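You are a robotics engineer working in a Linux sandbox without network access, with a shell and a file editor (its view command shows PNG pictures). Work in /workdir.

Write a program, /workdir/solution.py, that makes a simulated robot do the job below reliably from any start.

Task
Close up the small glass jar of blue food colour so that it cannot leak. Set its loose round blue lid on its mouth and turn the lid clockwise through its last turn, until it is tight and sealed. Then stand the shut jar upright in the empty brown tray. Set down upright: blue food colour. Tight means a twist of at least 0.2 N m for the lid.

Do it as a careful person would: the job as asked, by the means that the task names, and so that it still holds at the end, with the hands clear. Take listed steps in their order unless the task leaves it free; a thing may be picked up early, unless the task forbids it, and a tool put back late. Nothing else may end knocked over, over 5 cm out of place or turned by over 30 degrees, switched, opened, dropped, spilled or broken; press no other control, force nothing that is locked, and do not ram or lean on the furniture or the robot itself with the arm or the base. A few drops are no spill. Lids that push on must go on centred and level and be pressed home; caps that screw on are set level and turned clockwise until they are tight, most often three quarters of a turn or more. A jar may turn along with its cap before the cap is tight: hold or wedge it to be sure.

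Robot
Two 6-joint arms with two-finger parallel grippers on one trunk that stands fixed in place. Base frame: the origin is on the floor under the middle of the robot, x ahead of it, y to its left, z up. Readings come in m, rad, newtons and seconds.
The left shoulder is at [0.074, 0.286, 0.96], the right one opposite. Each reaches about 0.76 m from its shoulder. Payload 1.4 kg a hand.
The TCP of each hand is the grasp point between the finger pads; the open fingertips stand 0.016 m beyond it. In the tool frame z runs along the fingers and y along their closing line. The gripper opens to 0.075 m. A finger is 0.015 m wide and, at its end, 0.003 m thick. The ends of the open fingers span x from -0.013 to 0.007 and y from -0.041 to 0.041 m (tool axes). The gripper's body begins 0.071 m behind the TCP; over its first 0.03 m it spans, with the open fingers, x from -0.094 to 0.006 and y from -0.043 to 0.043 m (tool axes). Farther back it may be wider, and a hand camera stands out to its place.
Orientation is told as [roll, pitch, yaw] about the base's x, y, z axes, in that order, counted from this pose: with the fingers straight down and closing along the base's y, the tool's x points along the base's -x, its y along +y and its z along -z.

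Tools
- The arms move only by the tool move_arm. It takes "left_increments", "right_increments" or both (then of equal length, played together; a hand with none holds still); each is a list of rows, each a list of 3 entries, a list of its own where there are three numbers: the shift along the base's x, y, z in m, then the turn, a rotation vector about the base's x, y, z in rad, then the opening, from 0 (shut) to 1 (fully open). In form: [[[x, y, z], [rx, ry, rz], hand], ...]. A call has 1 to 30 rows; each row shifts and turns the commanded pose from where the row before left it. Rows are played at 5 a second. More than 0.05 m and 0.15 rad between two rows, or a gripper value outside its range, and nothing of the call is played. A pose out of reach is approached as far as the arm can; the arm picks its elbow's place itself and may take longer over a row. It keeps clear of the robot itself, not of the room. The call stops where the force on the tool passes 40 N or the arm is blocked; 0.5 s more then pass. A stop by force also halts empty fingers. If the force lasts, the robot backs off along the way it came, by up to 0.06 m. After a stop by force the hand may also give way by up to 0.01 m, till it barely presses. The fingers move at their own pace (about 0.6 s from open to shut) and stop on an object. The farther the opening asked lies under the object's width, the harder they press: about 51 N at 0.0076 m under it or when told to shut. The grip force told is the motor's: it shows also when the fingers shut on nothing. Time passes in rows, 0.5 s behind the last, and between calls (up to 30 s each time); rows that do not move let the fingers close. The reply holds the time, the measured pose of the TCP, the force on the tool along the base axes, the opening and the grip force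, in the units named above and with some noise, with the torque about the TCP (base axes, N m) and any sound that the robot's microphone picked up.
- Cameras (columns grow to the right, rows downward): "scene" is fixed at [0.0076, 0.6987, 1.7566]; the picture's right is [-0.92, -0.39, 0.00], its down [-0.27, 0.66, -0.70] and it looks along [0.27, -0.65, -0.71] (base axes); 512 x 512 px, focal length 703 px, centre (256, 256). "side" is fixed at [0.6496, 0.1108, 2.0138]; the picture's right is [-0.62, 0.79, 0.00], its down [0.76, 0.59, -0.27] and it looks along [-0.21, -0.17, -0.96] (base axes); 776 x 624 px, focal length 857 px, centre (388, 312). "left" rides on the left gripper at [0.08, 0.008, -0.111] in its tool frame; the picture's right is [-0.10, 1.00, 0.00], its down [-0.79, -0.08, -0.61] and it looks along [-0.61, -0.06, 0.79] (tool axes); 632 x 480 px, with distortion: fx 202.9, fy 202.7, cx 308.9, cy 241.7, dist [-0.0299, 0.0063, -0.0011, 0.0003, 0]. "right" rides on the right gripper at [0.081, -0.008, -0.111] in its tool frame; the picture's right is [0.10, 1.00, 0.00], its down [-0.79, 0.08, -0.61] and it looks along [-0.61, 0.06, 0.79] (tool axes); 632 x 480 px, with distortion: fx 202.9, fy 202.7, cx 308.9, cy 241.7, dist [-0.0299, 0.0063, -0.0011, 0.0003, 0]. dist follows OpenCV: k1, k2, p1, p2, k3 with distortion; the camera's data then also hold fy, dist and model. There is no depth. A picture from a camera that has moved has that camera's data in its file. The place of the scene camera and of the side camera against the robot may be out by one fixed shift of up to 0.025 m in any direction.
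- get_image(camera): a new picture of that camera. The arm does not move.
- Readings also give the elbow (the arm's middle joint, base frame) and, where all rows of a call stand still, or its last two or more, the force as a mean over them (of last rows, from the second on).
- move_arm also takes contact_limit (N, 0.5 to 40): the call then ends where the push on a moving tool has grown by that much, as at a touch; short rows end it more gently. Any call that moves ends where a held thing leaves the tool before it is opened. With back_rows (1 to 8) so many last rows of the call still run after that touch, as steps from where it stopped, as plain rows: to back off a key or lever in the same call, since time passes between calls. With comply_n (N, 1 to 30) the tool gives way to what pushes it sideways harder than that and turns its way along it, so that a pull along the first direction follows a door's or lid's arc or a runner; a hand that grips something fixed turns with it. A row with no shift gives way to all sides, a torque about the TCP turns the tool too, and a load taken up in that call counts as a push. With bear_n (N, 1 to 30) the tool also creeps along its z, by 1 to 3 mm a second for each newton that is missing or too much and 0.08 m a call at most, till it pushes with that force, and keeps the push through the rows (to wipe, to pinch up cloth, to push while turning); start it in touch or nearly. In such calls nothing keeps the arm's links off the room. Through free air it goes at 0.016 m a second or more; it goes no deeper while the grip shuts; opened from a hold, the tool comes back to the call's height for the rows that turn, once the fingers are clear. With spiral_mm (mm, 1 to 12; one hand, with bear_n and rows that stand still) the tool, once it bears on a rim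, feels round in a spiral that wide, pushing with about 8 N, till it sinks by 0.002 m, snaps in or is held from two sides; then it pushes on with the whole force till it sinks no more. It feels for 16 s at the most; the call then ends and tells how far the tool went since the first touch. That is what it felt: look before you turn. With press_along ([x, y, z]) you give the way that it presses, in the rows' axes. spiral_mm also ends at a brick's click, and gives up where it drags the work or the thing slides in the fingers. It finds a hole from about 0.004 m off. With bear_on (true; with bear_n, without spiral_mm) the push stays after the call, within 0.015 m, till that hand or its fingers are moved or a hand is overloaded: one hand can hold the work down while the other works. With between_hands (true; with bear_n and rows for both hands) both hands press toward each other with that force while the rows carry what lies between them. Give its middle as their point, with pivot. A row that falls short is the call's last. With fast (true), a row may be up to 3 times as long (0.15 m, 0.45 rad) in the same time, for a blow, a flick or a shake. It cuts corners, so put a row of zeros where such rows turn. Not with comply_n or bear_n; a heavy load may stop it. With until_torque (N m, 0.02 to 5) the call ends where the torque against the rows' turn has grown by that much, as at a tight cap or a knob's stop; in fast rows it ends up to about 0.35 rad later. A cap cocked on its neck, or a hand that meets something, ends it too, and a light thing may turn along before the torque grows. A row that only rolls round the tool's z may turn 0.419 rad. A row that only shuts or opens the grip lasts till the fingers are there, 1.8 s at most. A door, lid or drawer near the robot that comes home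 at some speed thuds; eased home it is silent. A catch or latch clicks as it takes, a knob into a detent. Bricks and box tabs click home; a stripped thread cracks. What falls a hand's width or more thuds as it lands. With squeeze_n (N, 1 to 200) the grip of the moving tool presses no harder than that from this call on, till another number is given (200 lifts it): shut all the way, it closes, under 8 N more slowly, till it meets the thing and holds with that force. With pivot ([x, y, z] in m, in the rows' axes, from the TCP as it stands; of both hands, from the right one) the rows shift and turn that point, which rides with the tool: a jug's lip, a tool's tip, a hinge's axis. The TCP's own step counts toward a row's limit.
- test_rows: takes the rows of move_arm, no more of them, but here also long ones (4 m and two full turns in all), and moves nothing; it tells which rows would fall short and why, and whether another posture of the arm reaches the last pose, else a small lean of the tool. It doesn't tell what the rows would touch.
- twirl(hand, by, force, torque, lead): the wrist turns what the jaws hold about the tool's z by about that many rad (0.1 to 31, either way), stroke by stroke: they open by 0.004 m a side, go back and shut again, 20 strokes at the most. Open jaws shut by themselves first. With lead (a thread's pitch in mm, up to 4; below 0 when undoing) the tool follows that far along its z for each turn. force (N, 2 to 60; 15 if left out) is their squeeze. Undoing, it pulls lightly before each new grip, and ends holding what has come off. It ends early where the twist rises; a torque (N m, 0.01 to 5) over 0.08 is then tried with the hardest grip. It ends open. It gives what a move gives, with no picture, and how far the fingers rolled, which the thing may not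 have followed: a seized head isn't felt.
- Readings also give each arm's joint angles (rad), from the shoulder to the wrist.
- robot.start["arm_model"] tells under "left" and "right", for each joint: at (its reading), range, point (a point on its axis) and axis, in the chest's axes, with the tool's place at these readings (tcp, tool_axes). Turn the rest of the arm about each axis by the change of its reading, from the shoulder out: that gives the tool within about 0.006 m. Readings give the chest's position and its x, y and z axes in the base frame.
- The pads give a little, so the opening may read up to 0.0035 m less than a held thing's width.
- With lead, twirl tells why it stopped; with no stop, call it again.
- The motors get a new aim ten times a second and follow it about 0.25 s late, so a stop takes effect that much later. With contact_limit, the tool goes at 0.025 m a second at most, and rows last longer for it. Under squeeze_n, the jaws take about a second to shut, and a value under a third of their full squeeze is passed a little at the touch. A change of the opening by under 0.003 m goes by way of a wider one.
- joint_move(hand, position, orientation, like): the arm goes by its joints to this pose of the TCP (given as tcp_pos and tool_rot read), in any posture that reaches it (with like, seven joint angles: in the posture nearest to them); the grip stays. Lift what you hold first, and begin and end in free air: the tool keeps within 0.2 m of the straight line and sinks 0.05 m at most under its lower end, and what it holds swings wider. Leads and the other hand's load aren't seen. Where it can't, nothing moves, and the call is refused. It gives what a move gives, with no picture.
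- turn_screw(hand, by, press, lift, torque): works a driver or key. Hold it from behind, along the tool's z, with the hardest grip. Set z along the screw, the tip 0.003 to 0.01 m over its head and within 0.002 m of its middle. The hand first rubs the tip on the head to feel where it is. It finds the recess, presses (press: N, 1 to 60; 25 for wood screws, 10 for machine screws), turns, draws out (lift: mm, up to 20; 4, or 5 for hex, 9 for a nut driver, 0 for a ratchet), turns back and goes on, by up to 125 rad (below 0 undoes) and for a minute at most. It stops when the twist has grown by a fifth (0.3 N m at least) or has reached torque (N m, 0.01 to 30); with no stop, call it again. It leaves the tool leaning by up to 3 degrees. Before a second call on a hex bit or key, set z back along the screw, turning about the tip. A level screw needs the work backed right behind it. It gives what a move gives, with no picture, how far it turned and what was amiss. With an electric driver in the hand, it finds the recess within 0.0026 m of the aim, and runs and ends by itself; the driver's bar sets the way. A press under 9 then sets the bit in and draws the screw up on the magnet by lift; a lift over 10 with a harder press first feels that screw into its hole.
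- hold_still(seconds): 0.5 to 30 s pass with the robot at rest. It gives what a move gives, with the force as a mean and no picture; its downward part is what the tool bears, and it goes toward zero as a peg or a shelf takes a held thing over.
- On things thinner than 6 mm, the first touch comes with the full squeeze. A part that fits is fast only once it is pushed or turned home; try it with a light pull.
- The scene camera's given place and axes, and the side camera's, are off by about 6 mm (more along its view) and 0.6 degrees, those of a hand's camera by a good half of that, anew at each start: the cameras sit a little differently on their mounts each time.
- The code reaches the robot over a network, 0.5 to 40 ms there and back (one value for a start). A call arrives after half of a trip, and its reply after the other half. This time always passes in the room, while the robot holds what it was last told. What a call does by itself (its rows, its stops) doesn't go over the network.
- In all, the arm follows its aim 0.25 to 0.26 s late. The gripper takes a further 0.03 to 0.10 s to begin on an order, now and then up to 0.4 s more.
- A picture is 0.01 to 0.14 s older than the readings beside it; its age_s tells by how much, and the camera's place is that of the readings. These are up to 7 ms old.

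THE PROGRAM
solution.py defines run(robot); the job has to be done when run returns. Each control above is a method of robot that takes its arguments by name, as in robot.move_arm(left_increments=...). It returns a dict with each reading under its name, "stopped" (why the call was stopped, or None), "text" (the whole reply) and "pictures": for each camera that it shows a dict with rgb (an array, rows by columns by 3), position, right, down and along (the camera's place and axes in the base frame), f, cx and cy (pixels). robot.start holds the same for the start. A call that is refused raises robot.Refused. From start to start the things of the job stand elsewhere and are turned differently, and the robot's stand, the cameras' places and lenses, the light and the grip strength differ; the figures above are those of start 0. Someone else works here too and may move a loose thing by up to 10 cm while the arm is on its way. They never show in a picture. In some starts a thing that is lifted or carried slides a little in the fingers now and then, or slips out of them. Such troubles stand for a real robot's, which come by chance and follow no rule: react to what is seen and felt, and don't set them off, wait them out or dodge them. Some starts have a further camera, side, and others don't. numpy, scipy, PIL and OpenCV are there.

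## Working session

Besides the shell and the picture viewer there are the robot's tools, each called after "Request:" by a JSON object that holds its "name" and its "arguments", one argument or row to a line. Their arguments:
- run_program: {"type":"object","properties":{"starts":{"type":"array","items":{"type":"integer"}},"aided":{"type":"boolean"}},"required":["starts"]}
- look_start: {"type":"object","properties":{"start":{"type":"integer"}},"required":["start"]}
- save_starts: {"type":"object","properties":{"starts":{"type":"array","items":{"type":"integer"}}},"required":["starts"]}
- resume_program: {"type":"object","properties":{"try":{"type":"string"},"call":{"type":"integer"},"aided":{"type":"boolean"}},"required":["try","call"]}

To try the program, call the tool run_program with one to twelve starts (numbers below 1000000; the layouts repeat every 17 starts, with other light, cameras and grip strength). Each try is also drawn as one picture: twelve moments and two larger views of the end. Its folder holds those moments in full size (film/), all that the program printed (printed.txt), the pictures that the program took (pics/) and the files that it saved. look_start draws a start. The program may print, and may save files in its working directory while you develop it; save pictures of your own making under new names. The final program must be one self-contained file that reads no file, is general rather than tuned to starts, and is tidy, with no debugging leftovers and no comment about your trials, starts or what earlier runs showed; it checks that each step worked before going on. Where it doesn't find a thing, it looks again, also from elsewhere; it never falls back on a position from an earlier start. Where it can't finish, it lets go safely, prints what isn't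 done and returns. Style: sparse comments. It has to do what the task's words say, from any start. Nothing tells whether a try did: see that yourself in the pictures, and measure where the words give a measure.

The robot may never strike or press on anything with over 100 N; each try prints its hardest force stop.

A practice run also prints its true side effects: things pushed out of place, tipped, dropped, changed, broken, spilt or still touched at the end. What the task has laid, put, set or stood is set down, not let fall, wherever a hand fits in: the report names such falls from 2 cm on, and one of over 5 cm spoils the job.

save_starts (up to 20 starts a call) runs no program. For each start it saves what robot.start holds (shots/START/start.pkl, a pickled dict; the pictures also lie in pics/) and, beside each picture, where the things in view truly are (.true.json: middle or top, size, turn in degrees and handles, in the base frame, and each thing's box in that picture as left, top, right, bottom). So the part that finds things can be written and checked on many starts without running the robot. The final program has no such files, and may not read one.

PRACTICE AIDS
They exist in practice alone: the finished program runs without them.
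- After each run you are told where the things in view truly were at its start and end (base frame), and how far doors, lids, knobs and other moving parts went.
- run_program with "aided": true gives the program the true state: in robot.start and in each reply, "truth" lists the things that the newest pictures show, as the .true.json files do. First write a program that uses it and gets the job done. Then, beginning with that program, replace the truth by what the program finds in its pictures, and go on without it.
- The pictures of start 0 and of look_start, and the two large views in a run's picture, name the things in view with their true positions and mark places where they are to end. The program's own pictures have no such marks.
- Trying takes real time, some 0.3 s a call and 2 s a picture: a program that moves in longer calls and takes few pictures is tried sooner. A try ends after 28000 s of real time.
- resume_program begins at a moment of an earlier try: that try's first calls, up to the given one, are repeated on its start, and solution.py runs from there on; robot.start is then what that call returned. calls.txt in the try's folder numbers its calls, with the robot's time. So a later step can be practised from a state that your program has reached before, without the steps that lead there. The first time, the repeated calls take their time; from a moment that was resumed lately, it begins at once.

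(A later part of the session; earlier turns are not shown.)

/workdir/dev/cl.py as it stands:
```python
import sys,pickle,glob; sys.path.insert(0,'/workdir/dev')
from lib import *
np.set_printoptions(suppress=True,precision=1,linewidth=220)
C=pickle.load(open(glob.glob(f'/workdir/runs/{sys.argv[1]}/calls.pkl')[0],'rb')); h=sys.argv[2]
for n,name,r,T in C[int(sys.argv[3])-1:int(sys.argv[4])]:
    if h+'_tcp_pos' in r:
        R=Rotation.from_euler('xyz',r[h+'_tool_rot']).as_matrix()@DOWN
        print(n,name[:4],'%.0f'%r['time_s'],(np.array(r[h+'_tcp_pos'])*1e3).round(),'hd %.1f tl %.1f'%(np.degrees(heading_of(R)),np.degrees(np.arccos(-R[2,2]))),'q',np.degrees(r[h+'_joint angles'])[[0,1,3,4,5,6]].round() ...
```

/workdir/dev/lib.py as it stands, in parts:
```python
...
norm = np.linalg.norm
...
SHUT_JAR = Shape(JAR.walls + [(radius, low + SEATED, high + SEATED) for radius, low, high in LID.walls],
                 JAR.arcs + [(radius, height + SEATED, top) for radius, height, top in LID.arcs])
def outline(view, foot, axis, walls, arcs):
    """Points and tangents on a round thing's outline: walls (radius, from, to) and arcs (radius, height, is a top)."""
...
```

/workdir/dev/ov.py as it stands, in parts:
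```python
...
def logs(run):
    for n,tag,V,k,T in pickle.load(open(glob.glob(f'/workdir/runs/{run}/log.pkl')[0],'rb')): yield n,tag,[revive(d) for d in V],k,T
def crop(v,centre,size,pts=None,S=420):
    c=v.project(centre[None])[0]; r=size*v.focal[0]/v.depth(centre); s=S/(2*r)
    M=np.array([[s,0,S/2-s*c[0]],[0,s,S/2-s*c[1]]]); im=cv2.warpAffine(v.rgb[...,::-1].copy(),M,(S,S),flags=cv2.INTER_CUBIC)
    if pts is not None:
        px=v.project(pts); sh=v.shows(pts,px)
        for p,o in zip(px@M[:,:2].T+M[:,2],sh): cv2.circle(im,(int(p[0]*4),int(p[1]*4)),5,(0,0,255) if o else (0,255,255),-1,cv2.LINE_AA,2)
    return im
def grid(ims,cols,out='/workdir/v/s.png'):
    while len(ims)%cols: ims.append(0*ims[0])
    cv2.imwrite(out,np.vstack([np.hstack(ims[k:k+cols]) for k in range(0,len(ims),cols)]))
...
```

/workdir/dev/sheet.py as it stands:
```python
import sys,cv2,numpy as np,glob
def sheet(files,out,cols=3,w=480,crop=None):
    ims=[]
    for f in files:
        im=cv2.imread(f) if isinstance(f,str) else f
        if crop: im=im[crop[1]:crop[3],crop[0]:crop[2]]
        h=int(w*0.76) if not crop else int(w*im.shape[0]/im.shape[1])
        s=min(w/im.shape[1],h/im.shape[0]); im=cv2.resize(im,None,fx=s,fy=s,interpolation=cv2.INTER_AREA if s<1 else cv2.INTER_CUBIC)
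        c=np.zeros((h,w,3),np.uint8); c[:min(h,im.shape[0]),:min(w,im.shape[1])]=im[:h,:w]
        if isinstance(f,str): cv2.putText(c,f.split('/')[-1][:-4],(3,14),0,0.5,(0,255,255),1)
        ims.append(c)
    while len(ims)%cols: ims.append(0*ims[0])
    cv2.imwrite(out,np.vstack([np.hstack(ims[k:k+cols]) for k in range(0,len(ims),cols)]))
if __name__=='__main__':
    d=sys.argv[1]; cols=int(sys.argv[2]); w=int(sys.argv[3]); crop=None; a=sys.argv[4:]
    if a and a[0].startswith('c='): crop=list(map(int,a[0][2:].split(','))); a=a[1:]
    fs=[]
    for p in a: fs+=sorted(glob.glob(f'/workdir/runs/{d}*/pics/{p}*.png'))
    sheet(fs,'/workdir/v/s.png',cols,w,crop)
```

Request:
{"name": "run_program", "arguments": {
  "starts": [1,2,3,4,5,6,7,8],
  "aided": true
}}

```text
start 1: the program ran to its end; ended at 341 s after 356 calls; force stops 0; side effects: none; picture: runs/021_start1/film.png
truly, at the start (base frame, m): blue food colour jar middle [0.465, 0.071, 0.81], turned -33.0 degrees; rack tray top [0.336, 0.244, 0.763], turned -136.0 degrees; spare tray middle [0.336, 0.244, 0.768], turned -136.0 degrees; lid middle [0.622, -0.071, 0.769], turned -45.0 degrees; hair tie crimp middle [0.653, 0.165, 0.762], turned -45.0 degrees; leaf jelly middle [0.465, 0.485, 0.773]; leaf jelly middle [0.43, 0.501, 0.773]; hair tie middle [0.67, 0.182, 0.762]; leaf jelly middle [0.5, 0.478, 0.773]; tall cup middle [0.634, 0.364, 0.783], turned 156.0 degrees; dessert fork middle [0.298, 0.536, 0.767], turned -43.0 degrees; leaf jelly middle [0.533, 0.463, 0.773]
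truly, at the end (base frame, m): blue food colour jar middle [0.342, 0.247, 0.813], turned -14.0 degrees; rack tray top [0.336, 0.244, 0.763], turned -136.0 degrees; lid middle [0.342, 0.247, 0.857], turned 85.0 degrees; spare tray middle [0.336, 0.244, 0.768], turned -136.0 degrees; leaf jelly middle [0.43, 0.501, 0.773]; leaf jelly middle [0.465, 0.485, 0.773]; dessert fork middle [0.298, 0.536, 0.767], turned -43.0 degrees; leaf jelly middle [0.5, 0.478, 0.773]; fork tray middle [0.298, 0.552, 0.768], turned -44.0 degrees; leaf jelly middle [0.533, 0.463, 0.773]; leaf jelly middle [0.475, 0.527, 0.773]; leaf jelly middle [0.445, 0.549, 0.773]; dessert fork middle [0.297, 0.569, 0.767], turned 137.0 degrees; leaf jelly middle [0.51, 0.521, 0.773]; leaf jelly middle [0.568, 0.454, 0.773]; leaf jelly middle [0.546, 0.504, 0.773]
DONE 340.8 356 turned 273 J [342 247 813] y-14 t0 L [342 247 857] y85 t0

start 2: the program ran to its end; ended at 246 s after 236 calls; force stops 0; side effects: none; picture: runs/021_start2/film.png
truly, at the start (base frame, m): blue food colour jar middle [0.588, -0.049, 0.81], turned -137.0 degrees; rack tray top [0.42, 0.143, 0.763], turned -64.0 degrees; spare tray middle [0.42, 0.143, 0.768], turned -64.0 degrees; lid middle [0.658, -0.106, 0.769], turned -45.0 degrees; leaf jelly middle [0.465, 0.465, 0.773]; leaf jelly middle [0.5, 0.45, 0.773]; dessert fork middle [0.334, 0.501, 0.767], turned -43.0 degrees; hair tie crimp middle [0.689, 0.13, 0.762], turned -45.0 degrees; leaf jelly middle [0.536, 0.443, 0.773]; fork tray middle [0.333, 0.517, 0.768], turned -44.0 degrees; leaf jelly middle [0.569, 0.428, 0.773]
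truly, at the end (base frame, m): blue food colour jar middle [0.508, -0.024, 0.81], turned -131.0 degrees; rack tray top [0.42, 0.143, 0.763], turned -64.0 degrees; lid middle [0.508, -0.024, 0.857], turned -31.0 degrees; spare tray middle [0.42, 0.143, 0.768], turned -64.0 degrees; hair tie crimp middle [0.689, 0.13, 0.762], turned -45.0 degrees; dessert fork middle [0.334, 0.501, 0.767], turned -43.0 degrees; leaf jelly middle [0.465, 0.465, 0.773]; fork tray middle [0.333, 0.517, 0.768], turned -44.0 degrees; hair tie middle [0.705, 0.146, 0.762]; hair tie crimp middle [0.755, 0.093, 0.762], turned -45.0 degrees; leaf jelly middle [0.5, 0.45, 0.773]; dessert fork middle [0.333, 0.534, 0.767], turned 137.0 degrees; leaf jelly middle [0.536, 0.443, 0.773]; hair tie middle [0.771, 0.109, 0.762]; leaf jelly middle [0.481, 0.513, 0.773]; leaf jelly middle [0.51, 0.491, 0.773]
Looking again, as the jar is not where it was.
Looking again, as the jar is not where it was.
Looking again, as the jar is not where it was.
Looking again, as the jar is not where it was.
Looking again, as the jar is not where it was.
FAILED Trouble('the jar is not where it was')

start 3: the program ran to its end; ended at 335 s after 329 calls; force stops 0; side effects: none; picture: runs/021_start3/film.png
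truly, at the start (base frame, m): blue food colour jar middle [0.579, -0.084, 0.81], turned 128.0 degrees; rack tray top [0.39, 0.112, 0.763], turned 51.0 degrees; spare tray middle [0.39, 0.112, 0.768], turned 51.0 degrees; lid middle [0.552, -0.141, 0.769], turned -45.0 degrees; hair tie crimp middle [0.583, 0.095, 0.762], turned -45.0 degrees; hair tie middle [0.599, 0.111, 0.762]; tall cup middle [0.563, 0.293, 0.783], turned 156.0 degrees; leaf jelly middle [0.394, 0.414, 0.773]; leaf jelly middle [0.463, 0.393, 0.773]; leaf jelly middle [0.43, 0.408, 0.773]; leaf jelly middle [0.359, 0.43, 0.773]; leaf jelly middle [0.497, 0.384, 0.773]; hair tie crimp middle [0.648, 0.057, 0.762], turned -45.0 degrees; cup lid middle [0.582, 0.352, 0.785], turned 156.0 degrees; leaf jelly middle [0.404, 0.456, 0.773]; hair tie middle [0.665, 0.073, 0.762]
truly, at the end (base frame, m): blue food colour jar middle [0.392, 0.116, 0.813], turned 156.0 degrees; rack tray top [0.39, 0.112, 0.763], turned 51.0 degrees; leaf jelly middle [0.359, 0.43, 0.773]; leaf jelly middle [0.394, 0.414, 0.773]; leaf jelly middle [0.43, 0.408, 0.773]; lid middle [0.392, 0.116, 0.857], turned 43.0 degrees; leaf jelly middle [0.404, 0.456, 0.773]; leaf jelly middle [0.463, 0.393, 0.773]; leaf jelly middle [0.375, 0.478, 0.773]; leaf jelly middle [0.439, 0.451, 0.773]; dessert fork middle [0.228, 0.465, 0.767], turned -43.0 degrees; leaf jelly middle [0.497, 0.384, 0.773]; leaf jelly middle [0.475, 0.433, 0.773]; fork tray middle [0.227, 0.482, 0.768], turned -44.0 degrees; dessert fork middle [0.227, 0.498, 0.767], turned 137.0 degrees; blossom jelly middle [0.397, 0.523, 0.771]
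Looking again, as the jar is not where it was.
DONE 335.0 329 turned 273 J [392 116 813] y156 t0 L [392 116 857] y43 t0

start 4: the program ran to its end; ended at 375 s after 379 calls; force stops 0; side effects: none; picture: runs/021_start4/film.png
truly, at the start (base frame, m): blue food colour jar middle [0.552, -0.165, 0.81], turned -92.0 degrees; rack tray top [0.32, 0.11, 0.763], turned -124.0 degrees; spare tray middle [0.32, 0.11, 0.768], turned -124.0 degrees; lid middle [0.622, -0.212, 0.769], turned -45.0 degrees; leaf jelly middle [0.43, 0.359, 0.773]; leaf jelly middle [0.465, 0.344, 0.773]; dessert fork middle [0.298, 0.395, 0.767], turned -43.0 degrees; leaf jelly middle [0.5, 0.337, 0.773]; fork tray middle [0.298, 0.411, 0.768], turned -44.0 degrees; leaf jelly middle [0.533, 0.322, 0.773]; tall cup middle [0.634, 0.222, 0.783], turned 156.0 degrees; hair tie middle [0.67, 0.04, 0.762]; dessert fork middle [0.297, 0.427, 0.767], turned 137.0 degrees
truly, at the end (base frame, m): blue food colour jar middle [0.326, 0.115, 0.813], turned -50.0 degrees; rack tray top [0.32, 0.11, 0.763], turned -124.0 degrees; dessert fork middle [0.298, 0.395, 0.767], turned -43.0 degrees; fork tray middle [0.298, 0.411, 0.768], turned -44.0 degrees; leaf jelly middle [0.43, 0.359, 0.773]; lid middle [0.326, 0.115, 0.857], turned 93.0 degrees; dessert fork middle [0.297, 0.427, 0.767], turned 137.0 degrees; leaf jelly middle [0.465, 0.344, 0.773]; leaf jelly middle [0.445, 0.407, 0.773]; leaf jelly middle [0.475, 0.385, 0.773]; leaf jelly middle [0.5, 0.337, 0.773]; blossom jelly middle [0.467, 0.452, 0.771]; rose jelly middle [0.336, 0.522, 0.773]; leaf jelly middle [0.51, 0.38, 0.773]; blossom jelly middle [0.508, 0.433, 0.771]; leaf jelly middle [0.533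, 0.322, 0.773]
Looking again, as the jar is not where it was.
Looking again, as the jar has slid in the fingers.
DONE 374.7 379 turned 280 J [326 115 813] y-50 t0 L [326 115 857] y93 t0

start 5: the program ran to its end; ended at 309 s after 301 calls; force stops 0; side effects: none; picture: runs/021_start5/film.png
truly, at the start (base frame, m): blue food colour jar middle [0.562, 0.106, 0.81], turned 147.0 degrees; rack tray top [0.345, 0.191, 0.763], turned 53.0 degrees; spare tray middle [0.345, 0.191, 0.768], turned 53.0 degrees; leaf jelly middle [0.465, 0.466, 0.773]; leaf jelly middle [0.5, 0.45, 0.773]; dessert fork middle [0.334, 0.501, 0.767], turned -43.0 degrees; leaf jelly middle [0.536, 0.443, 0.773]; leaf jelly middle [0.569, 0.428, 0.773]; fork tray middle [0.333, 0.517, 0.768], turned -44.0 degrees; leaf jelly middle [0.51, 0.492, 0.773]; leaf jelly middle [0.603, 0.419, 0.773]; tall cup middle [0.669, 0.329, 0.783], turned 156.0 degrees; dessert fork middle [0.332, 0.534, 0.767], turned 137.0 degrees; leaf jelly middle [0.481, 0.514, 0.773]; leaf jelly middle [0.545, 0.486, 0.773]; leaf jelly middle [0.581, 0.469, 0.773]
truly, at the end (base frame, m): blue food colour jar middle [0.347, 0.193, 0.813], turned 167.0 degrees; rack tray top [0.345, 0.191, 0.763], turned 53.0 degrees; lid middle [0.347, 0.193, 0.857], turned 85.0 degrees; spare tray middle [0.345, 0.191, 0.768], turned 53.0 degrees; dessert fork middle [0.334, 0.501, 0.767], turned -43.0 degrees; leaf jelly middle [0.465, 0.466, 0.773]; fork tray middle [0.333, 0.517, 0.768], turned -44.0 degrees; leaf jelly middle [0.5, 0.45, 0.773]; dessert fork middle [0.332, 0.534, 0.767], turned 137.0 degrees; leaf jelly middle [0.536, 0.443, 0.773]; leaf jelly middle [0.481, 0.514, 0.773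]; leaf jelly middle [0.51, 0.492, 0.773]; leaf jelly middle [0.569, 0.428, 0.773]; leaf jelly middle [0.545, 0.486, 0.773]; leaf jelly middle [0.603, 0.419, 0.773]; leaf jelly middle [0.581, 0.469, 0.773]
DONE 309.0 301 turned 272 J [347 193 813] y167 t0 L [347 193 857] y85 t0

start 6: the program ran to its end; ended at 421 s after 421 calls; force stops 0; side effects: colour blue tipped; picture: runs/021_start6/film.png
truly, at the start (base frame, m): blue food colour jar middle [0.532, -0.077, 0.81], turned -25.0 degrees; rack tray top [0.288, 0.164, 0.763], turned 35.0 degrees; spare tray middle [0.288, 0.164, 0.768], turned 35.0 degrees; lid middle [0.658, -0.177, 0.769], turned -45.0 degrees; dessert fork middle [0.334, 0.43, 0.767], turned -43.0 degrees; leaf jelly middle [0.465, 0.395, 0.773]; fork tray middle [0.333, 0.446, 0.768], turned -44.0 degrees; leaf jelly middle [0.5, 0.379, 0.773]
truly, at the end (base frame, m): blue food colour jar middle [0.473, 0.054, 0.782], turned -41.0 degrees; rack tray top [0.288, 0.164, 0.763], turned 35.0 degrees; lid middle [0.502, 0.088, 0.782], turned 139.0 degrees; dessert fork middle [0.334, 0.43, 0.767], turned -43.0 degrees; spare tray middle [0.288, 0.164, 0.768], turned 35.0 degrees; fork tray middle [0.333, 0.446, 0.768], turned -44.0 degrees; dessert fork middle [0.333, 0.463, 0.767], turned 137.0 degrees; hair tie middle [0.705, 0.076, 0.762]; leaf jelly middle [0.465, 0.395, 0.773]; leaf jelly middle [0.5, 0.379, 0.773]; tall cup middle [0.669, 0.258, 0.783], turned 156.0 degrees; leaf jelly middle [0.481, 0.443, 0.773]; leaf jelly middle [0.51, 0.421, 0.773]; leaf jelly middle [0.536, 0.372, 0.773]; rose jelly middle [0.371, 0.557, 0.773]; leaf jelly middle [0.545, 0.415, 0.773]
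Looking again, as the jar is not where it was.
Looking again, as the jar has slid in the fingers.
Looking again, as the jar has slid in the fingers.
Looking again, as the jar is not where it was.
Looking again, as the jar is not where it was.
FAILED Trouble('the jar is not where it was')

start 7: the program ran to its end; ended at 105 s after 110 calls; force stops 0; side effects: colour blue/cap is still touched; picture: runs/021_start7/film.png
truly, at the start (base frame, m): blue food colour jar middle [0.631, -0.083, 0.81], turned -102.0 degrees; rack tray top [0.301, 0.135, 0.763], turned -38.0 degrees; spare tray middle [0.301, 0.135, 0.768], turned -38.0 degrees; lid middle [0.552, -0.141, 0.769], turned -45.0 degrees; hair tie middle [0.599, 0.111, 0.762]; tall cup middle [0.563, 0.293, 0.783], turned 156.0 degrees; leaf jelly middle [0.394, 0.414, 0.773]; leaf jelly middle [0.463, 0.393, 0.773]; leaf jelly middle [0.43, 0.408, 0.773]; leaf jelly middle [0.359, 0.43, 0.773]; leaf jelly middle [0.497, 0.384, 0.773]; cup lid middle [0.582, 0.352, 0.785], turned 156.0 degrees; leaf jelly middle [0.404, 0.456, 0.773]; hair tie middle [0.665, 0.073, 0.762]; leaf jelly middle [0.475, 0.433, 0.773]; leaf jelly middle [0.439, 0.451, 0.773]
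truly, at the end (base frame, m): blue food colour jar middle [0.631, -0.083, 0.81], turned -102.0 degrees; rack tray top [0.301, 0.135, 0.763], turned -38.0 degrees; lid middle [0.604, -0.091, 0.913], turned -42.0 degrees; hair tie crimp middle [0.648, 0.057, 0.762], turned -45.0 degrees; hair tie middle [0.665, 0.073, 0.762]; hair tie crimp middle [0.583, 0.095, 0.762], turned -45.0 degrees; leaf jelly middle [0.359, 0.43, 0.773]; leaf jelly middle [0.394, 0.414, 0.773]; hair tie middle [0.599, 0.111, 0.762]; leaf jelly middle [0.43, 0.408, 0.773]; leaf jelly middle [0.404, 0.456, 0.773]; leaf jelly middle [0.463, 0.393, 0.773]; leaf jelly middle [0.375, 0.478, 0.773]; leaf jelly middle [0.439, 0.451, 0.773]; dessert fork middle [0.228, 0.465, 0.767], turned -43.0 degrees; leaf jelly middle [0.497, 0.384, 0.773]
Looking again, as the jar is not where it was.
Looking again, as the jar is not where it was.
Looking again, as the jar is not where it was.
Looking again, as the jar is not where it was.
Looking again, as the jar is not where it was.
FAILED Trouble('the jar is not where it was')

start 8: the program ran to its end; ended at 157 s after 145 calls; force stops 0; side effects: none; picture: runs/021_start8/film.png
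truly, at the start (base frame, m): blue food colour jar middle [0.566, 0.013, 0.81], turned -123.0 degrees; rack tray top [0.368, 0.149, 0.763], turned 31.0 degrees; spare tray middle [0.368, 0.149, 0.768], turned 31.0 degrees; lid middle [0.587, -0.106, 0.769], turned -45.0 degrees; leaf jelly middle [0.429, 0.45, 0.773]; leaf jelly middle [0.394, 0.466, 0.773]; hair tie crimp middle [0.618, 0.13, 0.762], turned -45.0 degrees; leaf jelly middle [0.465, 0.443, 0.773]; tall cup middle [0.598, 0.329, 0.783], turned 156.0 degrees; leaf jelly middle [0.498, 0.428, 0.773]; hair tie middle [0.634, 0.147, 0.762]; dessert fork middle [0.263, 0.501, 0.767], turned -43.0 degrees; leaf jelly middle [0.532, 0.419, 0.773]; leaf jelly middle [0.44, 0.492, 0.773]; fork tray middle [0.262, 0.517, 0.768], turned -44.0 degrees
truly, at the end (base frame, m): blue food colour jar middle [0.566, 0.013, 0.81], turned -123.0 degrees; rack tray top [0.368, 0.149, 0.763], turned 31.0 degrees; lid middle [0.587, -0.106, 0.769], turned -45.0 degrees; leaf jelly middle [0.394, 0.466, 0.773]; leaf jelly middle [0.429, 0.45, 0.773]; hair tie crimp middle [0.684, 0.093, 0.762], turned -45.0 degrees; leaf jelly middle [0.465, 0.443, 0.773]; dessert fork middle [0.263, 0.501, 0.767], turned -43.0 degrees; hair tie crimp middle [0.618, 0.13, 0.762], turned -45.0 degrees; leaf jelly middle [0.44, 0.492, 0.773]; spare tray middle [0.368, 0.149, 0.768], turned 31.0 degrees; leaf jelly middle [0.498, 0.428, 0.773]; leaf jelly middle [0.41, 0.513, 0.773]; fork tray middle [0.262, 0.517, 0.768], turned -44.0 degrees; hair tie middle [0.7, 0.109, 0.762]; leaf jelly middle [0.474, 0.486, 0.773]
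Looking again, as the lid is not where it was.
Looking again, as the lid is not where it was.
Looking again, as the lid is not where it was.
Looking again, as the lid is not where it was.
Looking again, as the lid is not where it was.
FAILED Trouble('the lid is not where it was')
```

```bash
cd /workdir; python3 dev/s.py 021 | grep -v "^ *$" | grep -v ">> " | cut -c1-300; grep -h "confirm" runs/021_start*/notes.txt | awk '{ if ($0 ~ /worth=-/ || $0 ~ /worth=0.0/) print }' | cut -c1-140 | sed 's/  */ /g' | head -50; grep -c ok /tmp/mock.txt; grep -v " ok " /tmp/mock.txt | cut -c1-200 | head -40
```

```text
021_start1 worth {'jar': 0.19, 'lid': 0.38} err 4.0 sight 0.74 tilt 1 
   seating (0.94 r+22/36 r+43/36 [465 73 860.] 0.12) P P P P capping (0 None None) shift jar (0.82 r+43/48 r+43/48 [426 37 760.] 0.01) capping (0.50 r+91/79 l-55/36) [turned=273.48 twist=0.63] shift jar (0.90 r+43/48 r+63/48 [336 246 763.] 0.03) 
021_start2 worth {'jar': -0.43, 'lid': 0.32} err 4.2 sight 0.83 tilt 1 
   seating (0.24 r+54/42 r+26/42 [586 -46 860.] 0.12) shift jar (0.74 r+26/48 r+32/48 [504 -25 760.] 0.01) seating (0.94 r+18/36 r+32/36 [506 -22 860.] 0.12) P capping (0.82 r+80/84 l-56/36) 
   capping (0.85 r+81/84 l-55/28) 
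   capping (0.85 r+81/84 l-55/28) 
   capping (0.85 r+81/84 l-55/28) 
   capping (0.85 r+81/84 l-55/28) 
021_start3 worth {'jar': 0.09, 'lid': 0.3} err 2.2 sight 0.59 tilt 7 
   seating (0.94 r+54/36 r+23/36 [581 -83 860.] 0.12) P capping (0 None None) shift jar (0.74 r+23/48 r+26/48 [ 451 -113 760.] 0.01) SLIDE#101[ 21.   7. -12.] 
   capping (0.82 r+74/84 l-68/44) [turned=272.87 twist=0.84] shift jar (0.90 r+26/48 r+51/48 [388 112 763.] 0.03) SLIDE#290[ 26.  12. -15.] SLIDE#299[-18. -15.  10.] 
021_start4 worth {'jar': -0.4, 'lid': 0.31} err 6.0 sight 0.57 tilt 4 
   seating (0.19 r-15/24 r+15/24 [ 550 -167 860.] 0.12) shift jar (0.51 r+15/48 r+19/48 [ 485 -153 760.] 0.01) seating (1.00 r+9/30 r+19/30 [ 487 -152 860.] 0.12) P capping (0.58 r+67/84 l-67/60) [turned=280.37 twist=0.60] 
   shift jar (0.90 r+19/48 r+57/48 [320 108 763.] 0.03) SLIDE#299[  3.   2. -37.] 
   aside place=[ 502 -149 760.] shift jar (0.90 r+19/48 r+57/48 [320 108 763.] 0.03) 
021_start5 worth {'jar': 0.05, 'lid': 0.41} err 5.1 sight 0.69 tilt 9 
   seating (0.46 r+18/42 r+39/42 [566 106 860.] 0.12) P capping (0 None None) shift jar (0.86 r+39/48 r+37/48 [468 11 760.] 0.01) capping (0.41 r+85/79 l-55/28) [turned=271.57 twist=0.64] shift jar (0.90 r+37/48 r+60/48 [346 192 763.] 0.03) SLIDE#264[7. 5. 0.] 
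021_start6 worth {'jar': -0.18, 'lid': 0.47} err 33.4 sight 0.47 tilt 90 
   seating (0.94 r+11/36 r+25/36 [532 -80 860.] 0.12) P capping (0 None None) shift jar (0.82 r+25/48 r+27/48 [485 -82 760.] 0.01) capping (0.84 r+75/84 l-61/36) 
   capping (0.84 r+75/84 l-61/36) [turned=277.64 twist=0.79] shift jar (0.90 r+27/48 r+64/48 [288 162 763.] 0.03) SLIDE#307[ -8.  -6. -37.] 
   aside place=[488 -84 760.] shift jar (0.90 r+27/48 r+64/48 [288 162 763.] 0.03) SLIDE#357[ 20.  15. -20.] SLIDE#365[17. 14.  8.] 
   aside place=[436 29 760.] shift jar (0.90 r+41/48 r+64/48 [288 162 763.] 0.03) 
   shift jar (0.90 r+41/48 r+64/48 [288 162 763.] 0.03) 
021_start7 worth {'jar': -0.06, 'lid': 0.47} err 4.2 sight 0.00 tilt 0 
   seating (0.94 r+18/36 r+21/36 [634 -79 860.] 0.12) 
   seating (0.94 r+18/36 r+21/36 [635 -80 860.] 0.12) 
021_start8 worth {'jar': 0.21, 'lid': -0.03} err 3.0 sight 0.00 tilt 0 
   seating (0.94 r+20/36 r+32/36 [566 11 860.] 0.12) 
   seating (0.94 r+20/36 r+32/36 [567 11 860.] 0.12) 
   seating (0.94 r+20/36 r+31/36 [567 10 860.] 0.12) 
   seating (0.94 r+20/36 r+31/36 [567 10 860.] 0.12) 
   seating (0.94 r+20/36 r+31/36 [567 10 860.] 0.12) 
144 #136 confirm jar foot=[506. -22. 760.] worth=-0.38 n=3 | J [508 -24 810] y-131 t0 L [508 -24 857] y-31 t0
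170 #161 confirm jar foot=[506. -22. 760.] worth=-0.42 n=3 | J [508 -24 810] y-131 t0 L [508 -24 857] y-31 t0
195 #186 confirm jar foot=[506. -22. 760.] worth=-0.43 n=3 | J [508 -24 810] y-131 t0 L [508 -24 857] y-31 t0
220 #211 confirm jar foot=[506. -22. 760.] worth=-0.43 n=3 | J [508 -24 810] y-131 t0 L [508 -24 857] y-31 t0
246 #236 confirm jar foot=[506. -22. 760.] worth=-0.42 n=3 | J [508 -24 810] y-131 t0 L [508 -24 857] y-31 t0
274 #264 confirm jar foot=[ 439. -119. 760.] worth=0.09 n=3 | J [ 438 -120 810] y130 t0 L [ 438 -120 854] y16 t0
260 #253 confirm jar foot=[ 491. -150. 760.] worth=-0.40 n=3 | J [ 497 -150 810] y-98 t0 L [ 497 -150 854] y44 t0
45 #29 confirm jar foot=[565. 107. 760.] worth=0.05 n=3 | J [562 106 810] y147 t0 L [ 658 -106 769] y-45 t0
47 #33 confirm jar foot=[528. -78. 760.] worth=0.09 n=1 | J [532 -77 810] y-25 t0 L [ 658 -177 769] y-45 t0
141 #132 confirm jar foot=[489. -78. 760.] worth=-0.18 n=3 | J [490 -76 810] y-20 t0 L [490 -76 857] y-26 t0
177 #169 confirm jar foot=[489. -78. 760.] worth=0.01 n=3 | J [490 -76 810] y-20 t0 L [490 -76 857] y-26 t0
405 #404 confirm jar foot=[471. 51. 760.] worth=-0.12 n=3 | J [473 54 782] y-41 t90 L [502 88 782] y139 t90
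421 #421 confirm jar foot=[499. 75. 760.] worth=-0.09 n=3 | J [473 54 782] y-41 t90 L [502 88 782] y139 t90
43 #29 confirm jar foot=[634. -80. 760.] worth=-0.01 n=3 | J [631 -83 810] y-102 t0 L [ 552 -141 769] y-45 t0
58 #46 confirm jar foot=[634. -80. 760.] worth=0.00 n=3 | J [631 -83 810] y-102 t0 L [ 552 -141 769] y-45 t0
73 #65 confirm jar foot=[634. -80. 760.] worth=-0.06 n=3 | J [631 -83 810] y-102 t0 L [605 -91 916] y-42 t0
84 #80 confirm jar foot=[634. -80. 760.] worth=-0.04 n=3 | J [631 -83 810] y-102 t0 L [605 -89 919] y-42 t0
94 #95 confirm jar foot=[634. -80. 760.] worth=-0.04 n=3 | J [631 -83 810] y-102 t0 L [605 -90 918] y-42 t0
105 #110 confirm jar foot=[634. -80. 760.] worth=-0.06 n=3 | J [631 -83 810] y-102 t0 L [604 -91 913] y-42 t0
44 #29 confirm lid foot=[ 587. -108. 760.] worth=-0.03 n=3 | J [566 13 810] y-123 t0 L [ 587 -106 769] y-45 t0
73 #58 confirm lid foot=[ 587. -108. 760.] worth=-0.03 n=3 | J [566 13 810] y-123 t0 L [ 587 -106 769] y-45 t0
101 #87 confirm lid foot=[ 587. -108. 760.] worth=-0.03 n=3 | J [566 13 810] y-123 t0 L [ 587 -106 769] y-45 t0
129 #116 confirm lid foot=[ 587. -108. 760.] worth=-0.03 n=3 | J [566 13 810] y-123 t0 L [ 587 -106 769] y-45 t0
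157 #145 confirm lid foot=[ 587. -108. 760.] worth=-0.03 n=3 | J [566 13 810] y-123 t0 L [ 587 -106 769] y-45 t0
322
18 1 L [465  71] [695 -84] [336 244] FAIL neither hand can bring the lid to the jar 20s seating (0.00 - - - -) !neither hand can bring the lid to the jar. seating (0.00 - - - -) !neither hand can brin
19 2 L [588 -49] [ 709 -131] [420 143] FAIL neither hand can bring the lid to the jar 19s seating (0.00 - - - -) !neither hand can bring the lid to the jar. seating (0.00 - - - -) !neither hand can br
40 6 L [532 -77] [ 719 -128] [288 164] FAIL neither hand can bring the lid to the jar 13s seating (0.00 - - - -) !neither hand can bring the lid to the jar. seating (0.00 - - - -) !neither hand can br
56 5 L [562 106] [756 -95] [345 191] FAIL neither hand can bring the lid to the jar 10s seating (0.00 - - - -) !neither hand can bring the lid to the jar. seating (0.00 - - - -) !neither hand can brin
65 14 J [ 823 -174] [ 658 -177] [448  62] FAIL neither hand can bring the lid to the jar 2s seating (0.00 - - - -) !neither hand can bring the lid to the jar. seating (0.00 - - - -) !neither hand can 
116 14 J [ 823 -215] [ 658 -177] [448  62] FAIL neither hand can bring the lid to the jar 2s seating (0.00 - - - -) !neither hand can bring the lid to the jar. seating (0.00 - - - -) !neither hand can
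124 5 L [562 106] [711 -22] [345 191] FAIL neither hand can bring the lid to the jar 9s seating (0.00 - - - -) !neither hand can bring the lid to the jar. seating (0.00 - - - -) !neither hand can brin
129 10 L [521 -53] [667 -13] [383 204] FAIL neither hand can bring the lid to the jar 22s seating (0.00 - - - -) !neither hand can bring the lid to the jar. seating (0.00 - - - -) !neither hand can br
150 14 L [ 752 -148] [ 738 -212] [448  62] FAIL neither hand can bring the lid to the jar 16s seating (0.00 - - - -) !neither hand can bring the lid to the jar. seating (0.00 - - - -) !neither hand ca
163 10 L [521 -53] [731 -93] [383 204] FAIL neither hand can bring the lid to the jar 23s seating (0.00 - - - -) !neither hand can bring the lid to the jar. seating (0.00 - - - -) !neither hand can br
168 15 L [712  31] [708 -48] [431 147] FAIL neither hand can bring the lid to the jar 21s seating (0.00 - - - -) !neither hand can bring the lid to the jar. seating (0.00 - - - -) !neither hand can br
172 2 L [588 -49] [ 725 -140] [420 143] FAIL neither hand can bring the lid to the jar 18s seating (0.00 - - - -) !neither hand can bring the lid to the jar. seating (0.00 - - - -) !neither hand can b
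175 5 L [562 106] [703 -68] [345 191] FAIL neither hand can bring the lid to the jar 9s seating (0.00 - - - -) !neither hand can bring the lid to the jar. seating (0.00 - - - -) !neither hand can brin
180 10 L [521 -53] [689 -42] [383 204] FAIL neither hand can bring the lid to the jar 22s seating (0.00 - - - -) !neither hand can bring the lid to the jar. seating (0.00 - - - -) !neither hand can br
189 2 L [588 -49] [701 -54] [420 143] FAIL neither hand can bring the lid to the jar 18s seating (0.00 - - - -) !neither hand can bring the lid to the jar. seating (0.00 - - - -) !neither hand can bri
192 5 L [562 106] [ 735 -123] [345 191] FAIL neither hand can bring the lid to the jar 10s seating (0.00 - - - -) !neither hand can bring the lid to the jar. seating (0.00 - - - -) !neither hand can b
201 14 L [ 752 -148] [ 734 -239] [448  62] FAIL neither hand can bring the lid to the jar 16s seating (0.00 - - - -) !neither hand can bring the lid to the jar. seating (0.00 - - - -) !neither hand ca
256 1 L [465  71] [722 -76] [336 244] FAIL neither hand can bring the lid to the jar 17s seating (0.00 - - - -) !neither hand can bring the lid to the jar. seating (0.00 - - - -) !neither hand can bri
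```

```bash
cd /workdir; sed -n '/#29[0-9]/,$p' runs/021_start6/notes.txt | grep -v "turn turned" | cut -c1-170 | sed 's/ax\[/[/; s/  */ /g' | head -42; python3 dev/cl.py 021_start6 right 300 308 jar | cut -c1-150;  python3 dev/cl.py 021_start6 right 351 378 jar | cut -c1-150
```

```text
301 #290 confirm jar foot=[494. -79. 760.] worth=0.36 n=3 | J [495 -76 810] y-29 t0 L [495 -76 854] y55 t0
305 #295 confirm jar foot=[494. -79. 760.] worth=0.30 n=1 | J [495 -76 810] y-29 t0 L [495 -76 854] y55 t0
315 #304 took jar gap=42.40 foot=[493. -77. 760.] | J [495 -76 810] y-29 t0 L [494 -76 855] y55 t0
318 #307 sight t=[487.9 -83.6 758.2] [2.2 2.3] f0.76 was=[496. -78. 795.] gap=37.60 | J [487 -81 810] y-24 t1 L [488 -80 855] y60 t1
>> Looking again, as the jar has slid in the fingers.
320 #309 aside place=[488. -84. 760.] | J [487 -81 810] y-24 t1 L [488 -80 855] y60 t1
329 #320 down foot=[489. -81. 757.] goal=[488. -84. 760.] ok=True | J [489 -79 810] y-25 t0 L [489 -79 855] y59 t0
336 #330 tray middle=[288. 162. 760.] | J [489 -79 810] y-25 t0 L [489 -79 854] y59 t0
336 #330 find jar foot=[489. -81. 760.] worth=0.42 score=0.73 | J [489 -79 810] y-25 t0 L [489 -79 854] y59 t0
336 #330 find jar foot=[485. -72. 760.] worth=-0.06 score=0.35 | J [489 -79 810] y-25 t0 L [489 -79 854] y59 t0
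336 #330 find jar foot=[476. -29. 760.] worth=-0.61 score=0.27 | J [489 -79 810] y-25 t0 L [489 -79 854] y59 t0
336 #330 find jar foot=[479. -86. 760.] worth=-0.01 score=0.27 | J [489 -79 810] y-25 t0 L [489 -79 854] y59 t0
336 #330 find jar foot=[480. -42. 760.] worth=-0.28 score=0.25 | J [489 -79 810] y-25 t0 L [489 -79 854] y59 t0
341 #332 shift jar m=(0.90 r+27/48 r+64/48 [288. 162. 763.] 0.03) | J [489 -79 810] y-25 t0 L [489 -79 854] y59 t0
346 #339 confirm jar foot=[489. -82. 760.] worth=0.39 n=3 | J [489 -79 810] y-25 t0 L [489 -79 854] y59 t0
350 #344 confirm jar foot=[488. -82. 760.] worth=0.30 n=1 | J [489 -79 810] y-25 t0 L [489 -79 854] y59 t0
358 #350 took jar gap=42.20 foot=[488. -82. 760.] | J [489 -79 810] y-25 t0 L [489 -79 855] y59 t0
361 #354 sight t=[488.2 -81.7 789.2] [2.2 0.9] f0.82 was=[487. -82. 790.] gap=42.20 | J [488 -79 841] y-25 t0 L [489 -79 885] y59 t0
365 #357 sight t=[450.6 10. 781.5] [1.2 1.2] f0.47 was=[431. -5. 801.] gap=39.50 | J [431 -11 812] y-6 t8 L [427 -6 856] y77 t8
371 #365 sight t=[436.2 29.1 807.5] [-17.4 -14.1] f0.57 was=[419. 15. 800.] gap=39.50 | J [420 9 812] y-4 t8 L [416 14 856] y80 t8
>> Looking again, as the jar has slid in the fingers.
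374 #367 aside place=[436. 29. 760.] | J [420 9 812] y-4 t8 L [416 15 856] y80 t8
388 #385 down foot=[485. 63. 787.] goal=[436. 29. 760.] ok=False | J [452 33 808] y-2 t43 L [472 56 841] y100 t43
395 #395 tray middle=[288. 162. 760.] | J [473 54 782] y-41 t90 L [502 88 782] y139 t90
395 #395 find jar foot=[496. 74. 760.] worth=0.01 score=0.32 | J [473 54 782] y-41 t90 L [502 88 782] y139 t90
395 #395 find jar foot=[483. 61. 760.] worth=-0.28 score=0.21 | J [473 54 782] y-41 t90 L [502 88 782] y139 t90
395 #395 find jar foot=[435. 10. 760.] worth=-1.31 score=0.18 | J [473 54 782] y-41 t90 L [502 88 782] y139 t90
400 #397 shift jar m=(0.90 r+41/48 r+64/48 [288. 162. 763.] 0.03) | J [473 54 782] y-41 t90 L [502 88 782] y139 t90
405 #404 confirm jar foot=[471. 51. 760.] worth=-0.12 n=3 | J [473 54 782] y-41 t90 L [502 88 782] y139 t90
>> Looking again, as the jar is not where it was.
410 #412 tray middle=[288. 162. 760.] | J [473 54 782] y-41 t90 L [502 88 782] y139 t90
410 #412 find jar foot=[496. 73. 760.] worth=0.11 score=0.23 | J [473 54 782] y-41 t90 L [502 88 782] y139 t90
410 #412 find jar foot=[487. 78. 760.] worth=-0.40 score=0.17 | J [473 54 782] y-41 t90 L [502 88 782] y139 t90
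410 #412 find jar foot=[484. 59. 760.] worth=-0.16 score=0.16 | J [473 54 782] y-41 t90 L [502 88 782] y139 t90
415 #414 shift jar m=(0.90 r+41/48 r+64/48 [288. 162. 763.] 0.03) | J [473 54 782] y-41 t90 L [502 88 782] y139 t90
421 #421 confirm jar foot=[499. 75. 760.] worth=-0.09 n=3 | J [473 54 782] y-41 t90 L [502 88 782] y139 t90
>> Looking again, as the jar is not where it was.
>> FAILED Trouble('the jar is not where it was') 
300 move 310 [490. -80. 812.] hd 27.4 tl 47.6 q [ 27.  31. 117. -16.  89.   0.] gap 75.0 F [-0.  0. -0.] j[495 -76 810]y-29 t0
301 move 311 [491. -80. 812.] hd 27.4 tl 47.6 q [ 27.  31. 117. -16.  89.   0.] gap 75.0 F [-2. -1.  0.] j[495 -76 810]y-29 t0
302 move 312 [490. -79. 812.] hd 27.6 tl 47.6 q [ 27.  31. 117. -16.  89.   0.] gap 75.0 F [-2. -1.  0.] j[495 -76 810]y-29 t0
303 move 314 [490. -79. 812.] hd 27.4 tl 47.6 q [ 27.  31. 117. -16.  89.   0.] gap 42.4 F [-1. -1.  0.] j[495 -76 810]y-29 t0
304 move 315 [490. -79. 812.] hd 27.4 tl 47.6 q [ 27.  31. 117. -16.  89.   0.] gap 42.4 F [-1. -0.  0.] j[495 -76 810]y-29 t0
305 move 317 [493. -79. 848.] hd 27.6 tl 48.0 q [ 27.  27. 115. -10.  89.  -0.] gap 37.6 F [-0. -0. -4.] j[488 -81 810]y-24 t1
306 hold 318 [493. -79. 848.] hd 27.7 tl 47.9 q [ 27.  27. 115. -10.  89.  -0.] gap 37.6 F [-0. -0. -4.] j[487 -81 810]y-24 t1
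308 hold 319 [492. -79. 848.] hd 27.7 tl 47.9 q [ 27.  27. 115. -10.  89.  -0.] gap 37.6 F [-0.  0. -4.] j[487 -81 810]y-24 t1
351 move 360 [483. -82. 842.] hd 27.9 tl 46.8 q [ 27.  26. 117. -10.  89.  -0.] gap 42.2 F [ 0.  0. -5.] j[486 -80 839]y-25 t1
352 move 360 [486. -82. 843.] hd 27.6 tl 47.3 q [ 27.  26. 117. -10.  89.  -0.] gap 42.2 F [ 3.  0. -4.] j[488 -79 840]y-25 t0
353 hold 361 [486. -82. 843.] hd 27.6 tl 47.3 q [ 27.  26. 117. -10.  89.  -0.] gap 42.2 F [ 2.  1. -3.] j[488 -79 841]y-25 t0
355 move 364 [427.  -6. 855.] hd 38.9 tl 49.0 q [ 39.  23. 120. -12.  89.  -0.] gap 39.5 F [ 2.  1. -4.] j[431 -11 812]y-6 t8
356 hold 365 [427.  -7. 855.] hd 38.9 tl 49.0 q [ 38.  23. 120. -12.  89.  -0.] gap 39.5 F [ 2.  0. -2.] j[431 -11 812]y-6 t8
358 move 366 [428.  -8. 854.] hd 38.7 tl 49.0 q [ 38.  23. 120. -12.  89.   0.] gap 39.5 F [-5. -2.  3.] j[431 -11 812]y-6 t8
359 move 367 [428.  -7. 854.] hd 38.8 tl 49.0 q [ 38.  23. 120. -12.  89.   0.] gap 39.5 F [-3. -2.  2.] j[431 -11 812]y-6 t8
360 move 368 [428.  -7. 854.] hd 38.9 tl 49.1 q [ 38.  23. 120. -12.  89.  -0.] gap 39.5 F [0. 0. 3.] j[431 -11 812]y-6 t8
361 move 369 [429.  -8. 854.] hd 38.8 tl 49.1 q [ 38.  23. 120. -12.  89.  -0.] gap 39.5 F [-4. -2.  1.] j[431 -11 812]y-6 t8
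362 move 369 [428.  -7. 854.] hd 38.8 tl 49.1 q [ 38.  23. 120. -12.  89.  -0.] gap 39.5 F [-1. -1.  4.] j[431 -11 812]y-6 t8
363 move 370 [415.  14. 854.] hd 41.5 tl 49.6 q [ 41.  23. 120. -12.  90.   0.] gap 39.5 F [-0. -2.  1.] j[420   9 812]y-4 t8
364 hold 371 [415.  14. 854.] hd 41.5 tl 49.6 q [ 41.  23. 120. -12.  90.   0.] gap 39.5 F [-2. -3.  1.] j[420   9 812]y-4 t8
366 hold 373 [415.  14. 854.] hd 41.5 tl 49.6 q [ 42.  23. 120. -12.  90.   0.] gap 39.5 F [-2. -3.  1.] j[420   9 812]y-4 t8
367 hold 374 [415.  14. 854.] hd 41.5 tl 49.6 q [ 42.  23. 120. -12.  90.   0.] gap 39.5 F [-2. -3.  2.] j[420   9 812]y-4 t8
368 move 375 [447.  38. 851.] hd 40.7 tl 32.7 q [41. 39. 86. 23. 90.  0.] gap 39.5 F [-4. -4.  4.] j[437  24 812]y-3 t25
369 move 376 [448.  39. 850.] hd 41.0 tl 32.8 q [41. 39. 86. 23. 90.  0.] gap 39.5 F [1. 2. 7.] j[438  25 812]y-3 t26
370 move 377 [448.  40. 849.] hd 41.1 tl 33.1 q [41. 39. 86. 22. 90.  0.] gap 39.3 F [-4. -4.  7.] j[439  25 811]y-3 t27
371 move 378 [448.  40. 849.] hd 41.1 tl 33.1 q [41. 39. 86. 22. 90.  0.] gap 39.3 F [-2. -1.  7.] j[439  25 811]y-3 t27
372 move 378 [449.  41. 849.] hd 41.2 tl 33.1 q [41. 39. 86. 22. 90.  0.] gap 39.3 F [-4. -4.  6.] j[439  25 811]y-3 t27
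373 move 379 [450.  42. 850.] hd 41.1 tl 33.7 q [41. 39. 86. 21. 90.  0.] gap 39.3 F [-4. -4.  3.] j[440  26 811]y-3 t28
374 move 380 [452.  43. 849.] hd 41.0 tl 34.2 q [41. 39. 86. 21. 90.  0.] gap 39.3 F [-0. -4.  4.] j[441  26 811]y-3 t29
375 move 381 [453.  44. 848.] hd 41.0 tl 34.6 q [41. 39. 86. 20. 90.  0.] gap 39.3 F [ 1. -1.  3.] j[442  27 811]y-2 t30
376 move 381 [456.  45. 847.] hd 41.0 tl 35.1 q [41. 40. 86. 19. 91.  0.] gap 39.3 F [0. 0. 4.] j[443  28 811]y-2 t31
377 move 382 [458.  47. 846.] hd 40.9 tl 36.0 q [41. 40. 87. 18. 91.  0.] gap 39.1 F [ 1. -0.  4.] j[444  28 810]y-2 t33
378 move 383 [458.  46. 846.] hd 40.9 tl 36.1 q [41. 40. 87. 17. 91. -0.] gap 39.1 F [0. 1. 4.] j[444  28 810]y-2 t33
```

```bash
cd /workdir; python3 dev/cl.py 021_start4 right 293 312 jar | cut -c1-150; grep -E "#(97|98|99|10[0-9]|28[0-9]|29[0-9]|30[0-9]) " runs/021_start3/notes.txt | cut -c1-170 | sed 's/ax\[/[/; s/  */ /g'
```

```text
293 move 302 [ 495. -150.  856.] hd 18.3 tl 50.3 q [ 18.  20. 124. -14.  89.   2.] gap 37.9 F [ 1.  0. -3.] j[ 496 -150  810]y-95 t1
294 move 303 [ 495. -150.  856.] hd 18.2 tl 49.9 q [ 18.  21. 124. -14.  88.   2.] gap 37.7 F [-2.  0.  1.] j[ 496 -150  810]y-95 t1
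295 move 303 [ 495. -150.  856.] hd 18.2 tl 50.0 q [ 18.  21. 124. -14.  88.   2.] gap 37.7 F [0. 1. 2.] j[ 496 -150  810]y-95 t1
296 move 304 [ 495. -150.  856.] hd 18.2 tl 50.0 q [ 18.  21. 124. -14.  89.   2.] gap 37.7 F [0. 0. 3.] j[ 496 -150  810]y-95 t1
297 move 305 [ 495. -150.  856.] hd 18.2 tl 49.9 q [ 18.  21. 124. -14.  89.   2.] gap 37.7 F [-1.  1.  4.] j[ 496 -150  810]y-95 t1
298 hold 306 [ 495. -150.  856.] hd 18.2 tl 50.0 q [ 18.  21. 124. -14.  89.   2.] gap 37.7 F [-2. -1.  5.] j[ 496 -150  810]y-95 t1
300 hold 307 [ 495. -150.  856.] hd 18.2 tl 50.0 q [ 18.  21. 124. -14.  89.   2.] gap 37.7 F [-2.  0.  4.] j[ 496 -150  810]y-95 t1
301 hold 308 [ 495. -150.  856.] hd 18.2 tl 50.0 q [ 18.  21. 124. -14.  89.   2.] gap 37.7 F [-1. -0.  3.] j[ 496 -150  810]y-95 t1
302 move 309 [ 499. -148.  858.] hd 18.0 tl 43.1 q [ 18.  23. 114.  -0.  89.   2.] gap 37.7 F [-5. -1. -2.] j[ 494 -150  813]y-95 t7
303 move 310 [ 502. -146.  861.] hd 18.0 tl 44.1 q [ 18.  23. 114.  -1.  89.   2.] gap 37.7 F [ 5.  1. -4.] j[ 498 -149  815]y-95 t6
304 move 311 [ 502. -146.  861.] hd 18.0 tl 44.1 q [ 18.  23. 114.  -1.  89.   2.] gap 37.7 F [ 0. -1. -4.] j[ 498 -149  815]y-95 t6
305 move 311 [ 504. -147.  861.] hd 18.0 tl 44.6 q [ 18.  23. 114.  -2.  89.   2.] gap 37.7 F [-3. -1.  0.] j[ 500 -148  816]y-95 t5
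306 move 312 [ 503. -146.  857.] hd 18.1 tl 44.3 q [ 19.  23. 115.  -3.  89.   2.] gap 37.7 F [ 1. -1.  2.] j[ 499 -149  811]y-95 t5
307 move 313 [ 504. -147.  856.] hd 17.9 tl 44.7 q [ 18.  23. 115.  -3.  88.   2.] gap 37.7 F [-3. -2.  2.] j[ 500 -148  811]y-95 t5
308 move 314 [ 505. -146.  856.] hd 18.1 tl 45.1 q [ 18.  24. 115.  -4.  89.   2.] gap 37.7 F [-1.  0.  3.] j[ 502 -148  811]y-95 t5
309 move 314 [ 507. -145.  856.] hd 18.1 tl 45.7 q [ 18.  24. 115.  -5.  89.   2.] gap 37.7 F [-1. -1.  3.] j[ 505 -147  811]y-95 t4
310 move 315 [ 507. -145.  857.] hd 18.1 tl 45.7 q [ 18.  24. 115.  -5.  89.   2.] gap 37.7 F [-2. -1. -1.] j[ 505 -147  811]y-95 t4
311 move 317 [ 509. -145.  858.] hd 18.1 tl 45.9 q [ 18.  24. 115.  -5.  89.   2.] gap 46.6 F [-1. -1. -1.] j[ 501 -147  810]y-95 t0
312 move 318 [ 509. -145.  857.] hd 18.1 tl 45.9 q [ 18.  24. 115.  -5.  89.   2.] gap 74.9 F [ 0. -0. -1.] j[ 501 -147  810]y-95 t0
113 #101 sight t=[600.8 -76.2 757.1] [1.6 0.9] f0.70 was=[580. -83. 769.] gap=41.30 | J [578 -85 820] y128 t0 L [578 -85 867] y-76 t0
120 #108 sight t=[ 487.5 -104.2 772.8] [2.6 1.6] f0.60 was=[ 488. -104. 773.] gap=41.30 | J [ 466 -113 835] y130 t0 L [ 466 -112 883] y-73 t0
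298 #286 took jar gap=41.30 foot=[ 437. -121. 760.] | J [ 438 -121 810] y130 t1 L [ 439 -121 855] y17 t1
302 #290 sight t=[ 461.3 -110.7 777.2] [1.8 0.9] f0.63 was=[ 435. -123. 792.] gap=41.30 | J [ 436 -122 842] y130 t1 L [ 437 -123 886] y17 t1
306 #294 sight t=[ 427.7 -113.2 791.2] [7.1 4.1] f0.64 was=[ 431. -111. 791.] gap=41.30 | J [ 406 -123 855] y131 t1 L [ 407 -123 900] y18 t1
306 #296 tray middle=[388. 112. 760.] | J [ 406 -123 855] y131 t1 L [ 407 -123 900] y18 t1
310 #299 sight t=[387.1 -1.7 799. ] [-4.3 -3.8] f0.59 was=[405. 13. 789.] gap=41.30 | J [381 -7 850] y145 t7 L [377 -11 894] y32 t7
315 #303 sight t=[387.6 110.8 792.9] [1.3 1.1] f0.62 was=[388. 111. 793.] gap=41.30 | J [387 109 844] y156 t1 L [388 109 889] y43 t1
315 #305 tray middle=[390. 112. 760.] | J [387 109 844] y156 t1 L [388 109 889] y43 t1
```

```bash
cd /workdir/dev; cat > a.py <<'E'
from ov import *
ims=[]
for run,ns in(('021_start3',(101,290,299)),('021_start6',(357,365,307))):
    for n,tag,V,k,T in logs(run):
        if tag=='sight' and n in ns:
            c,l=np.array(T['jar']['centre']),np.array(T['lid']['centre']); ax=(l-c)/norm(l-c); foot=c-.05*ax
            t=k['t']; ims.append(crop(V[0],V[0].place+V[0].axes[:,2]*.13,.11,outline(V[0],t[0],t[1],*SHUT_JAR)[0]))
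grid(ims,3)
E
python3 a.py
```

```text
(no output)
```

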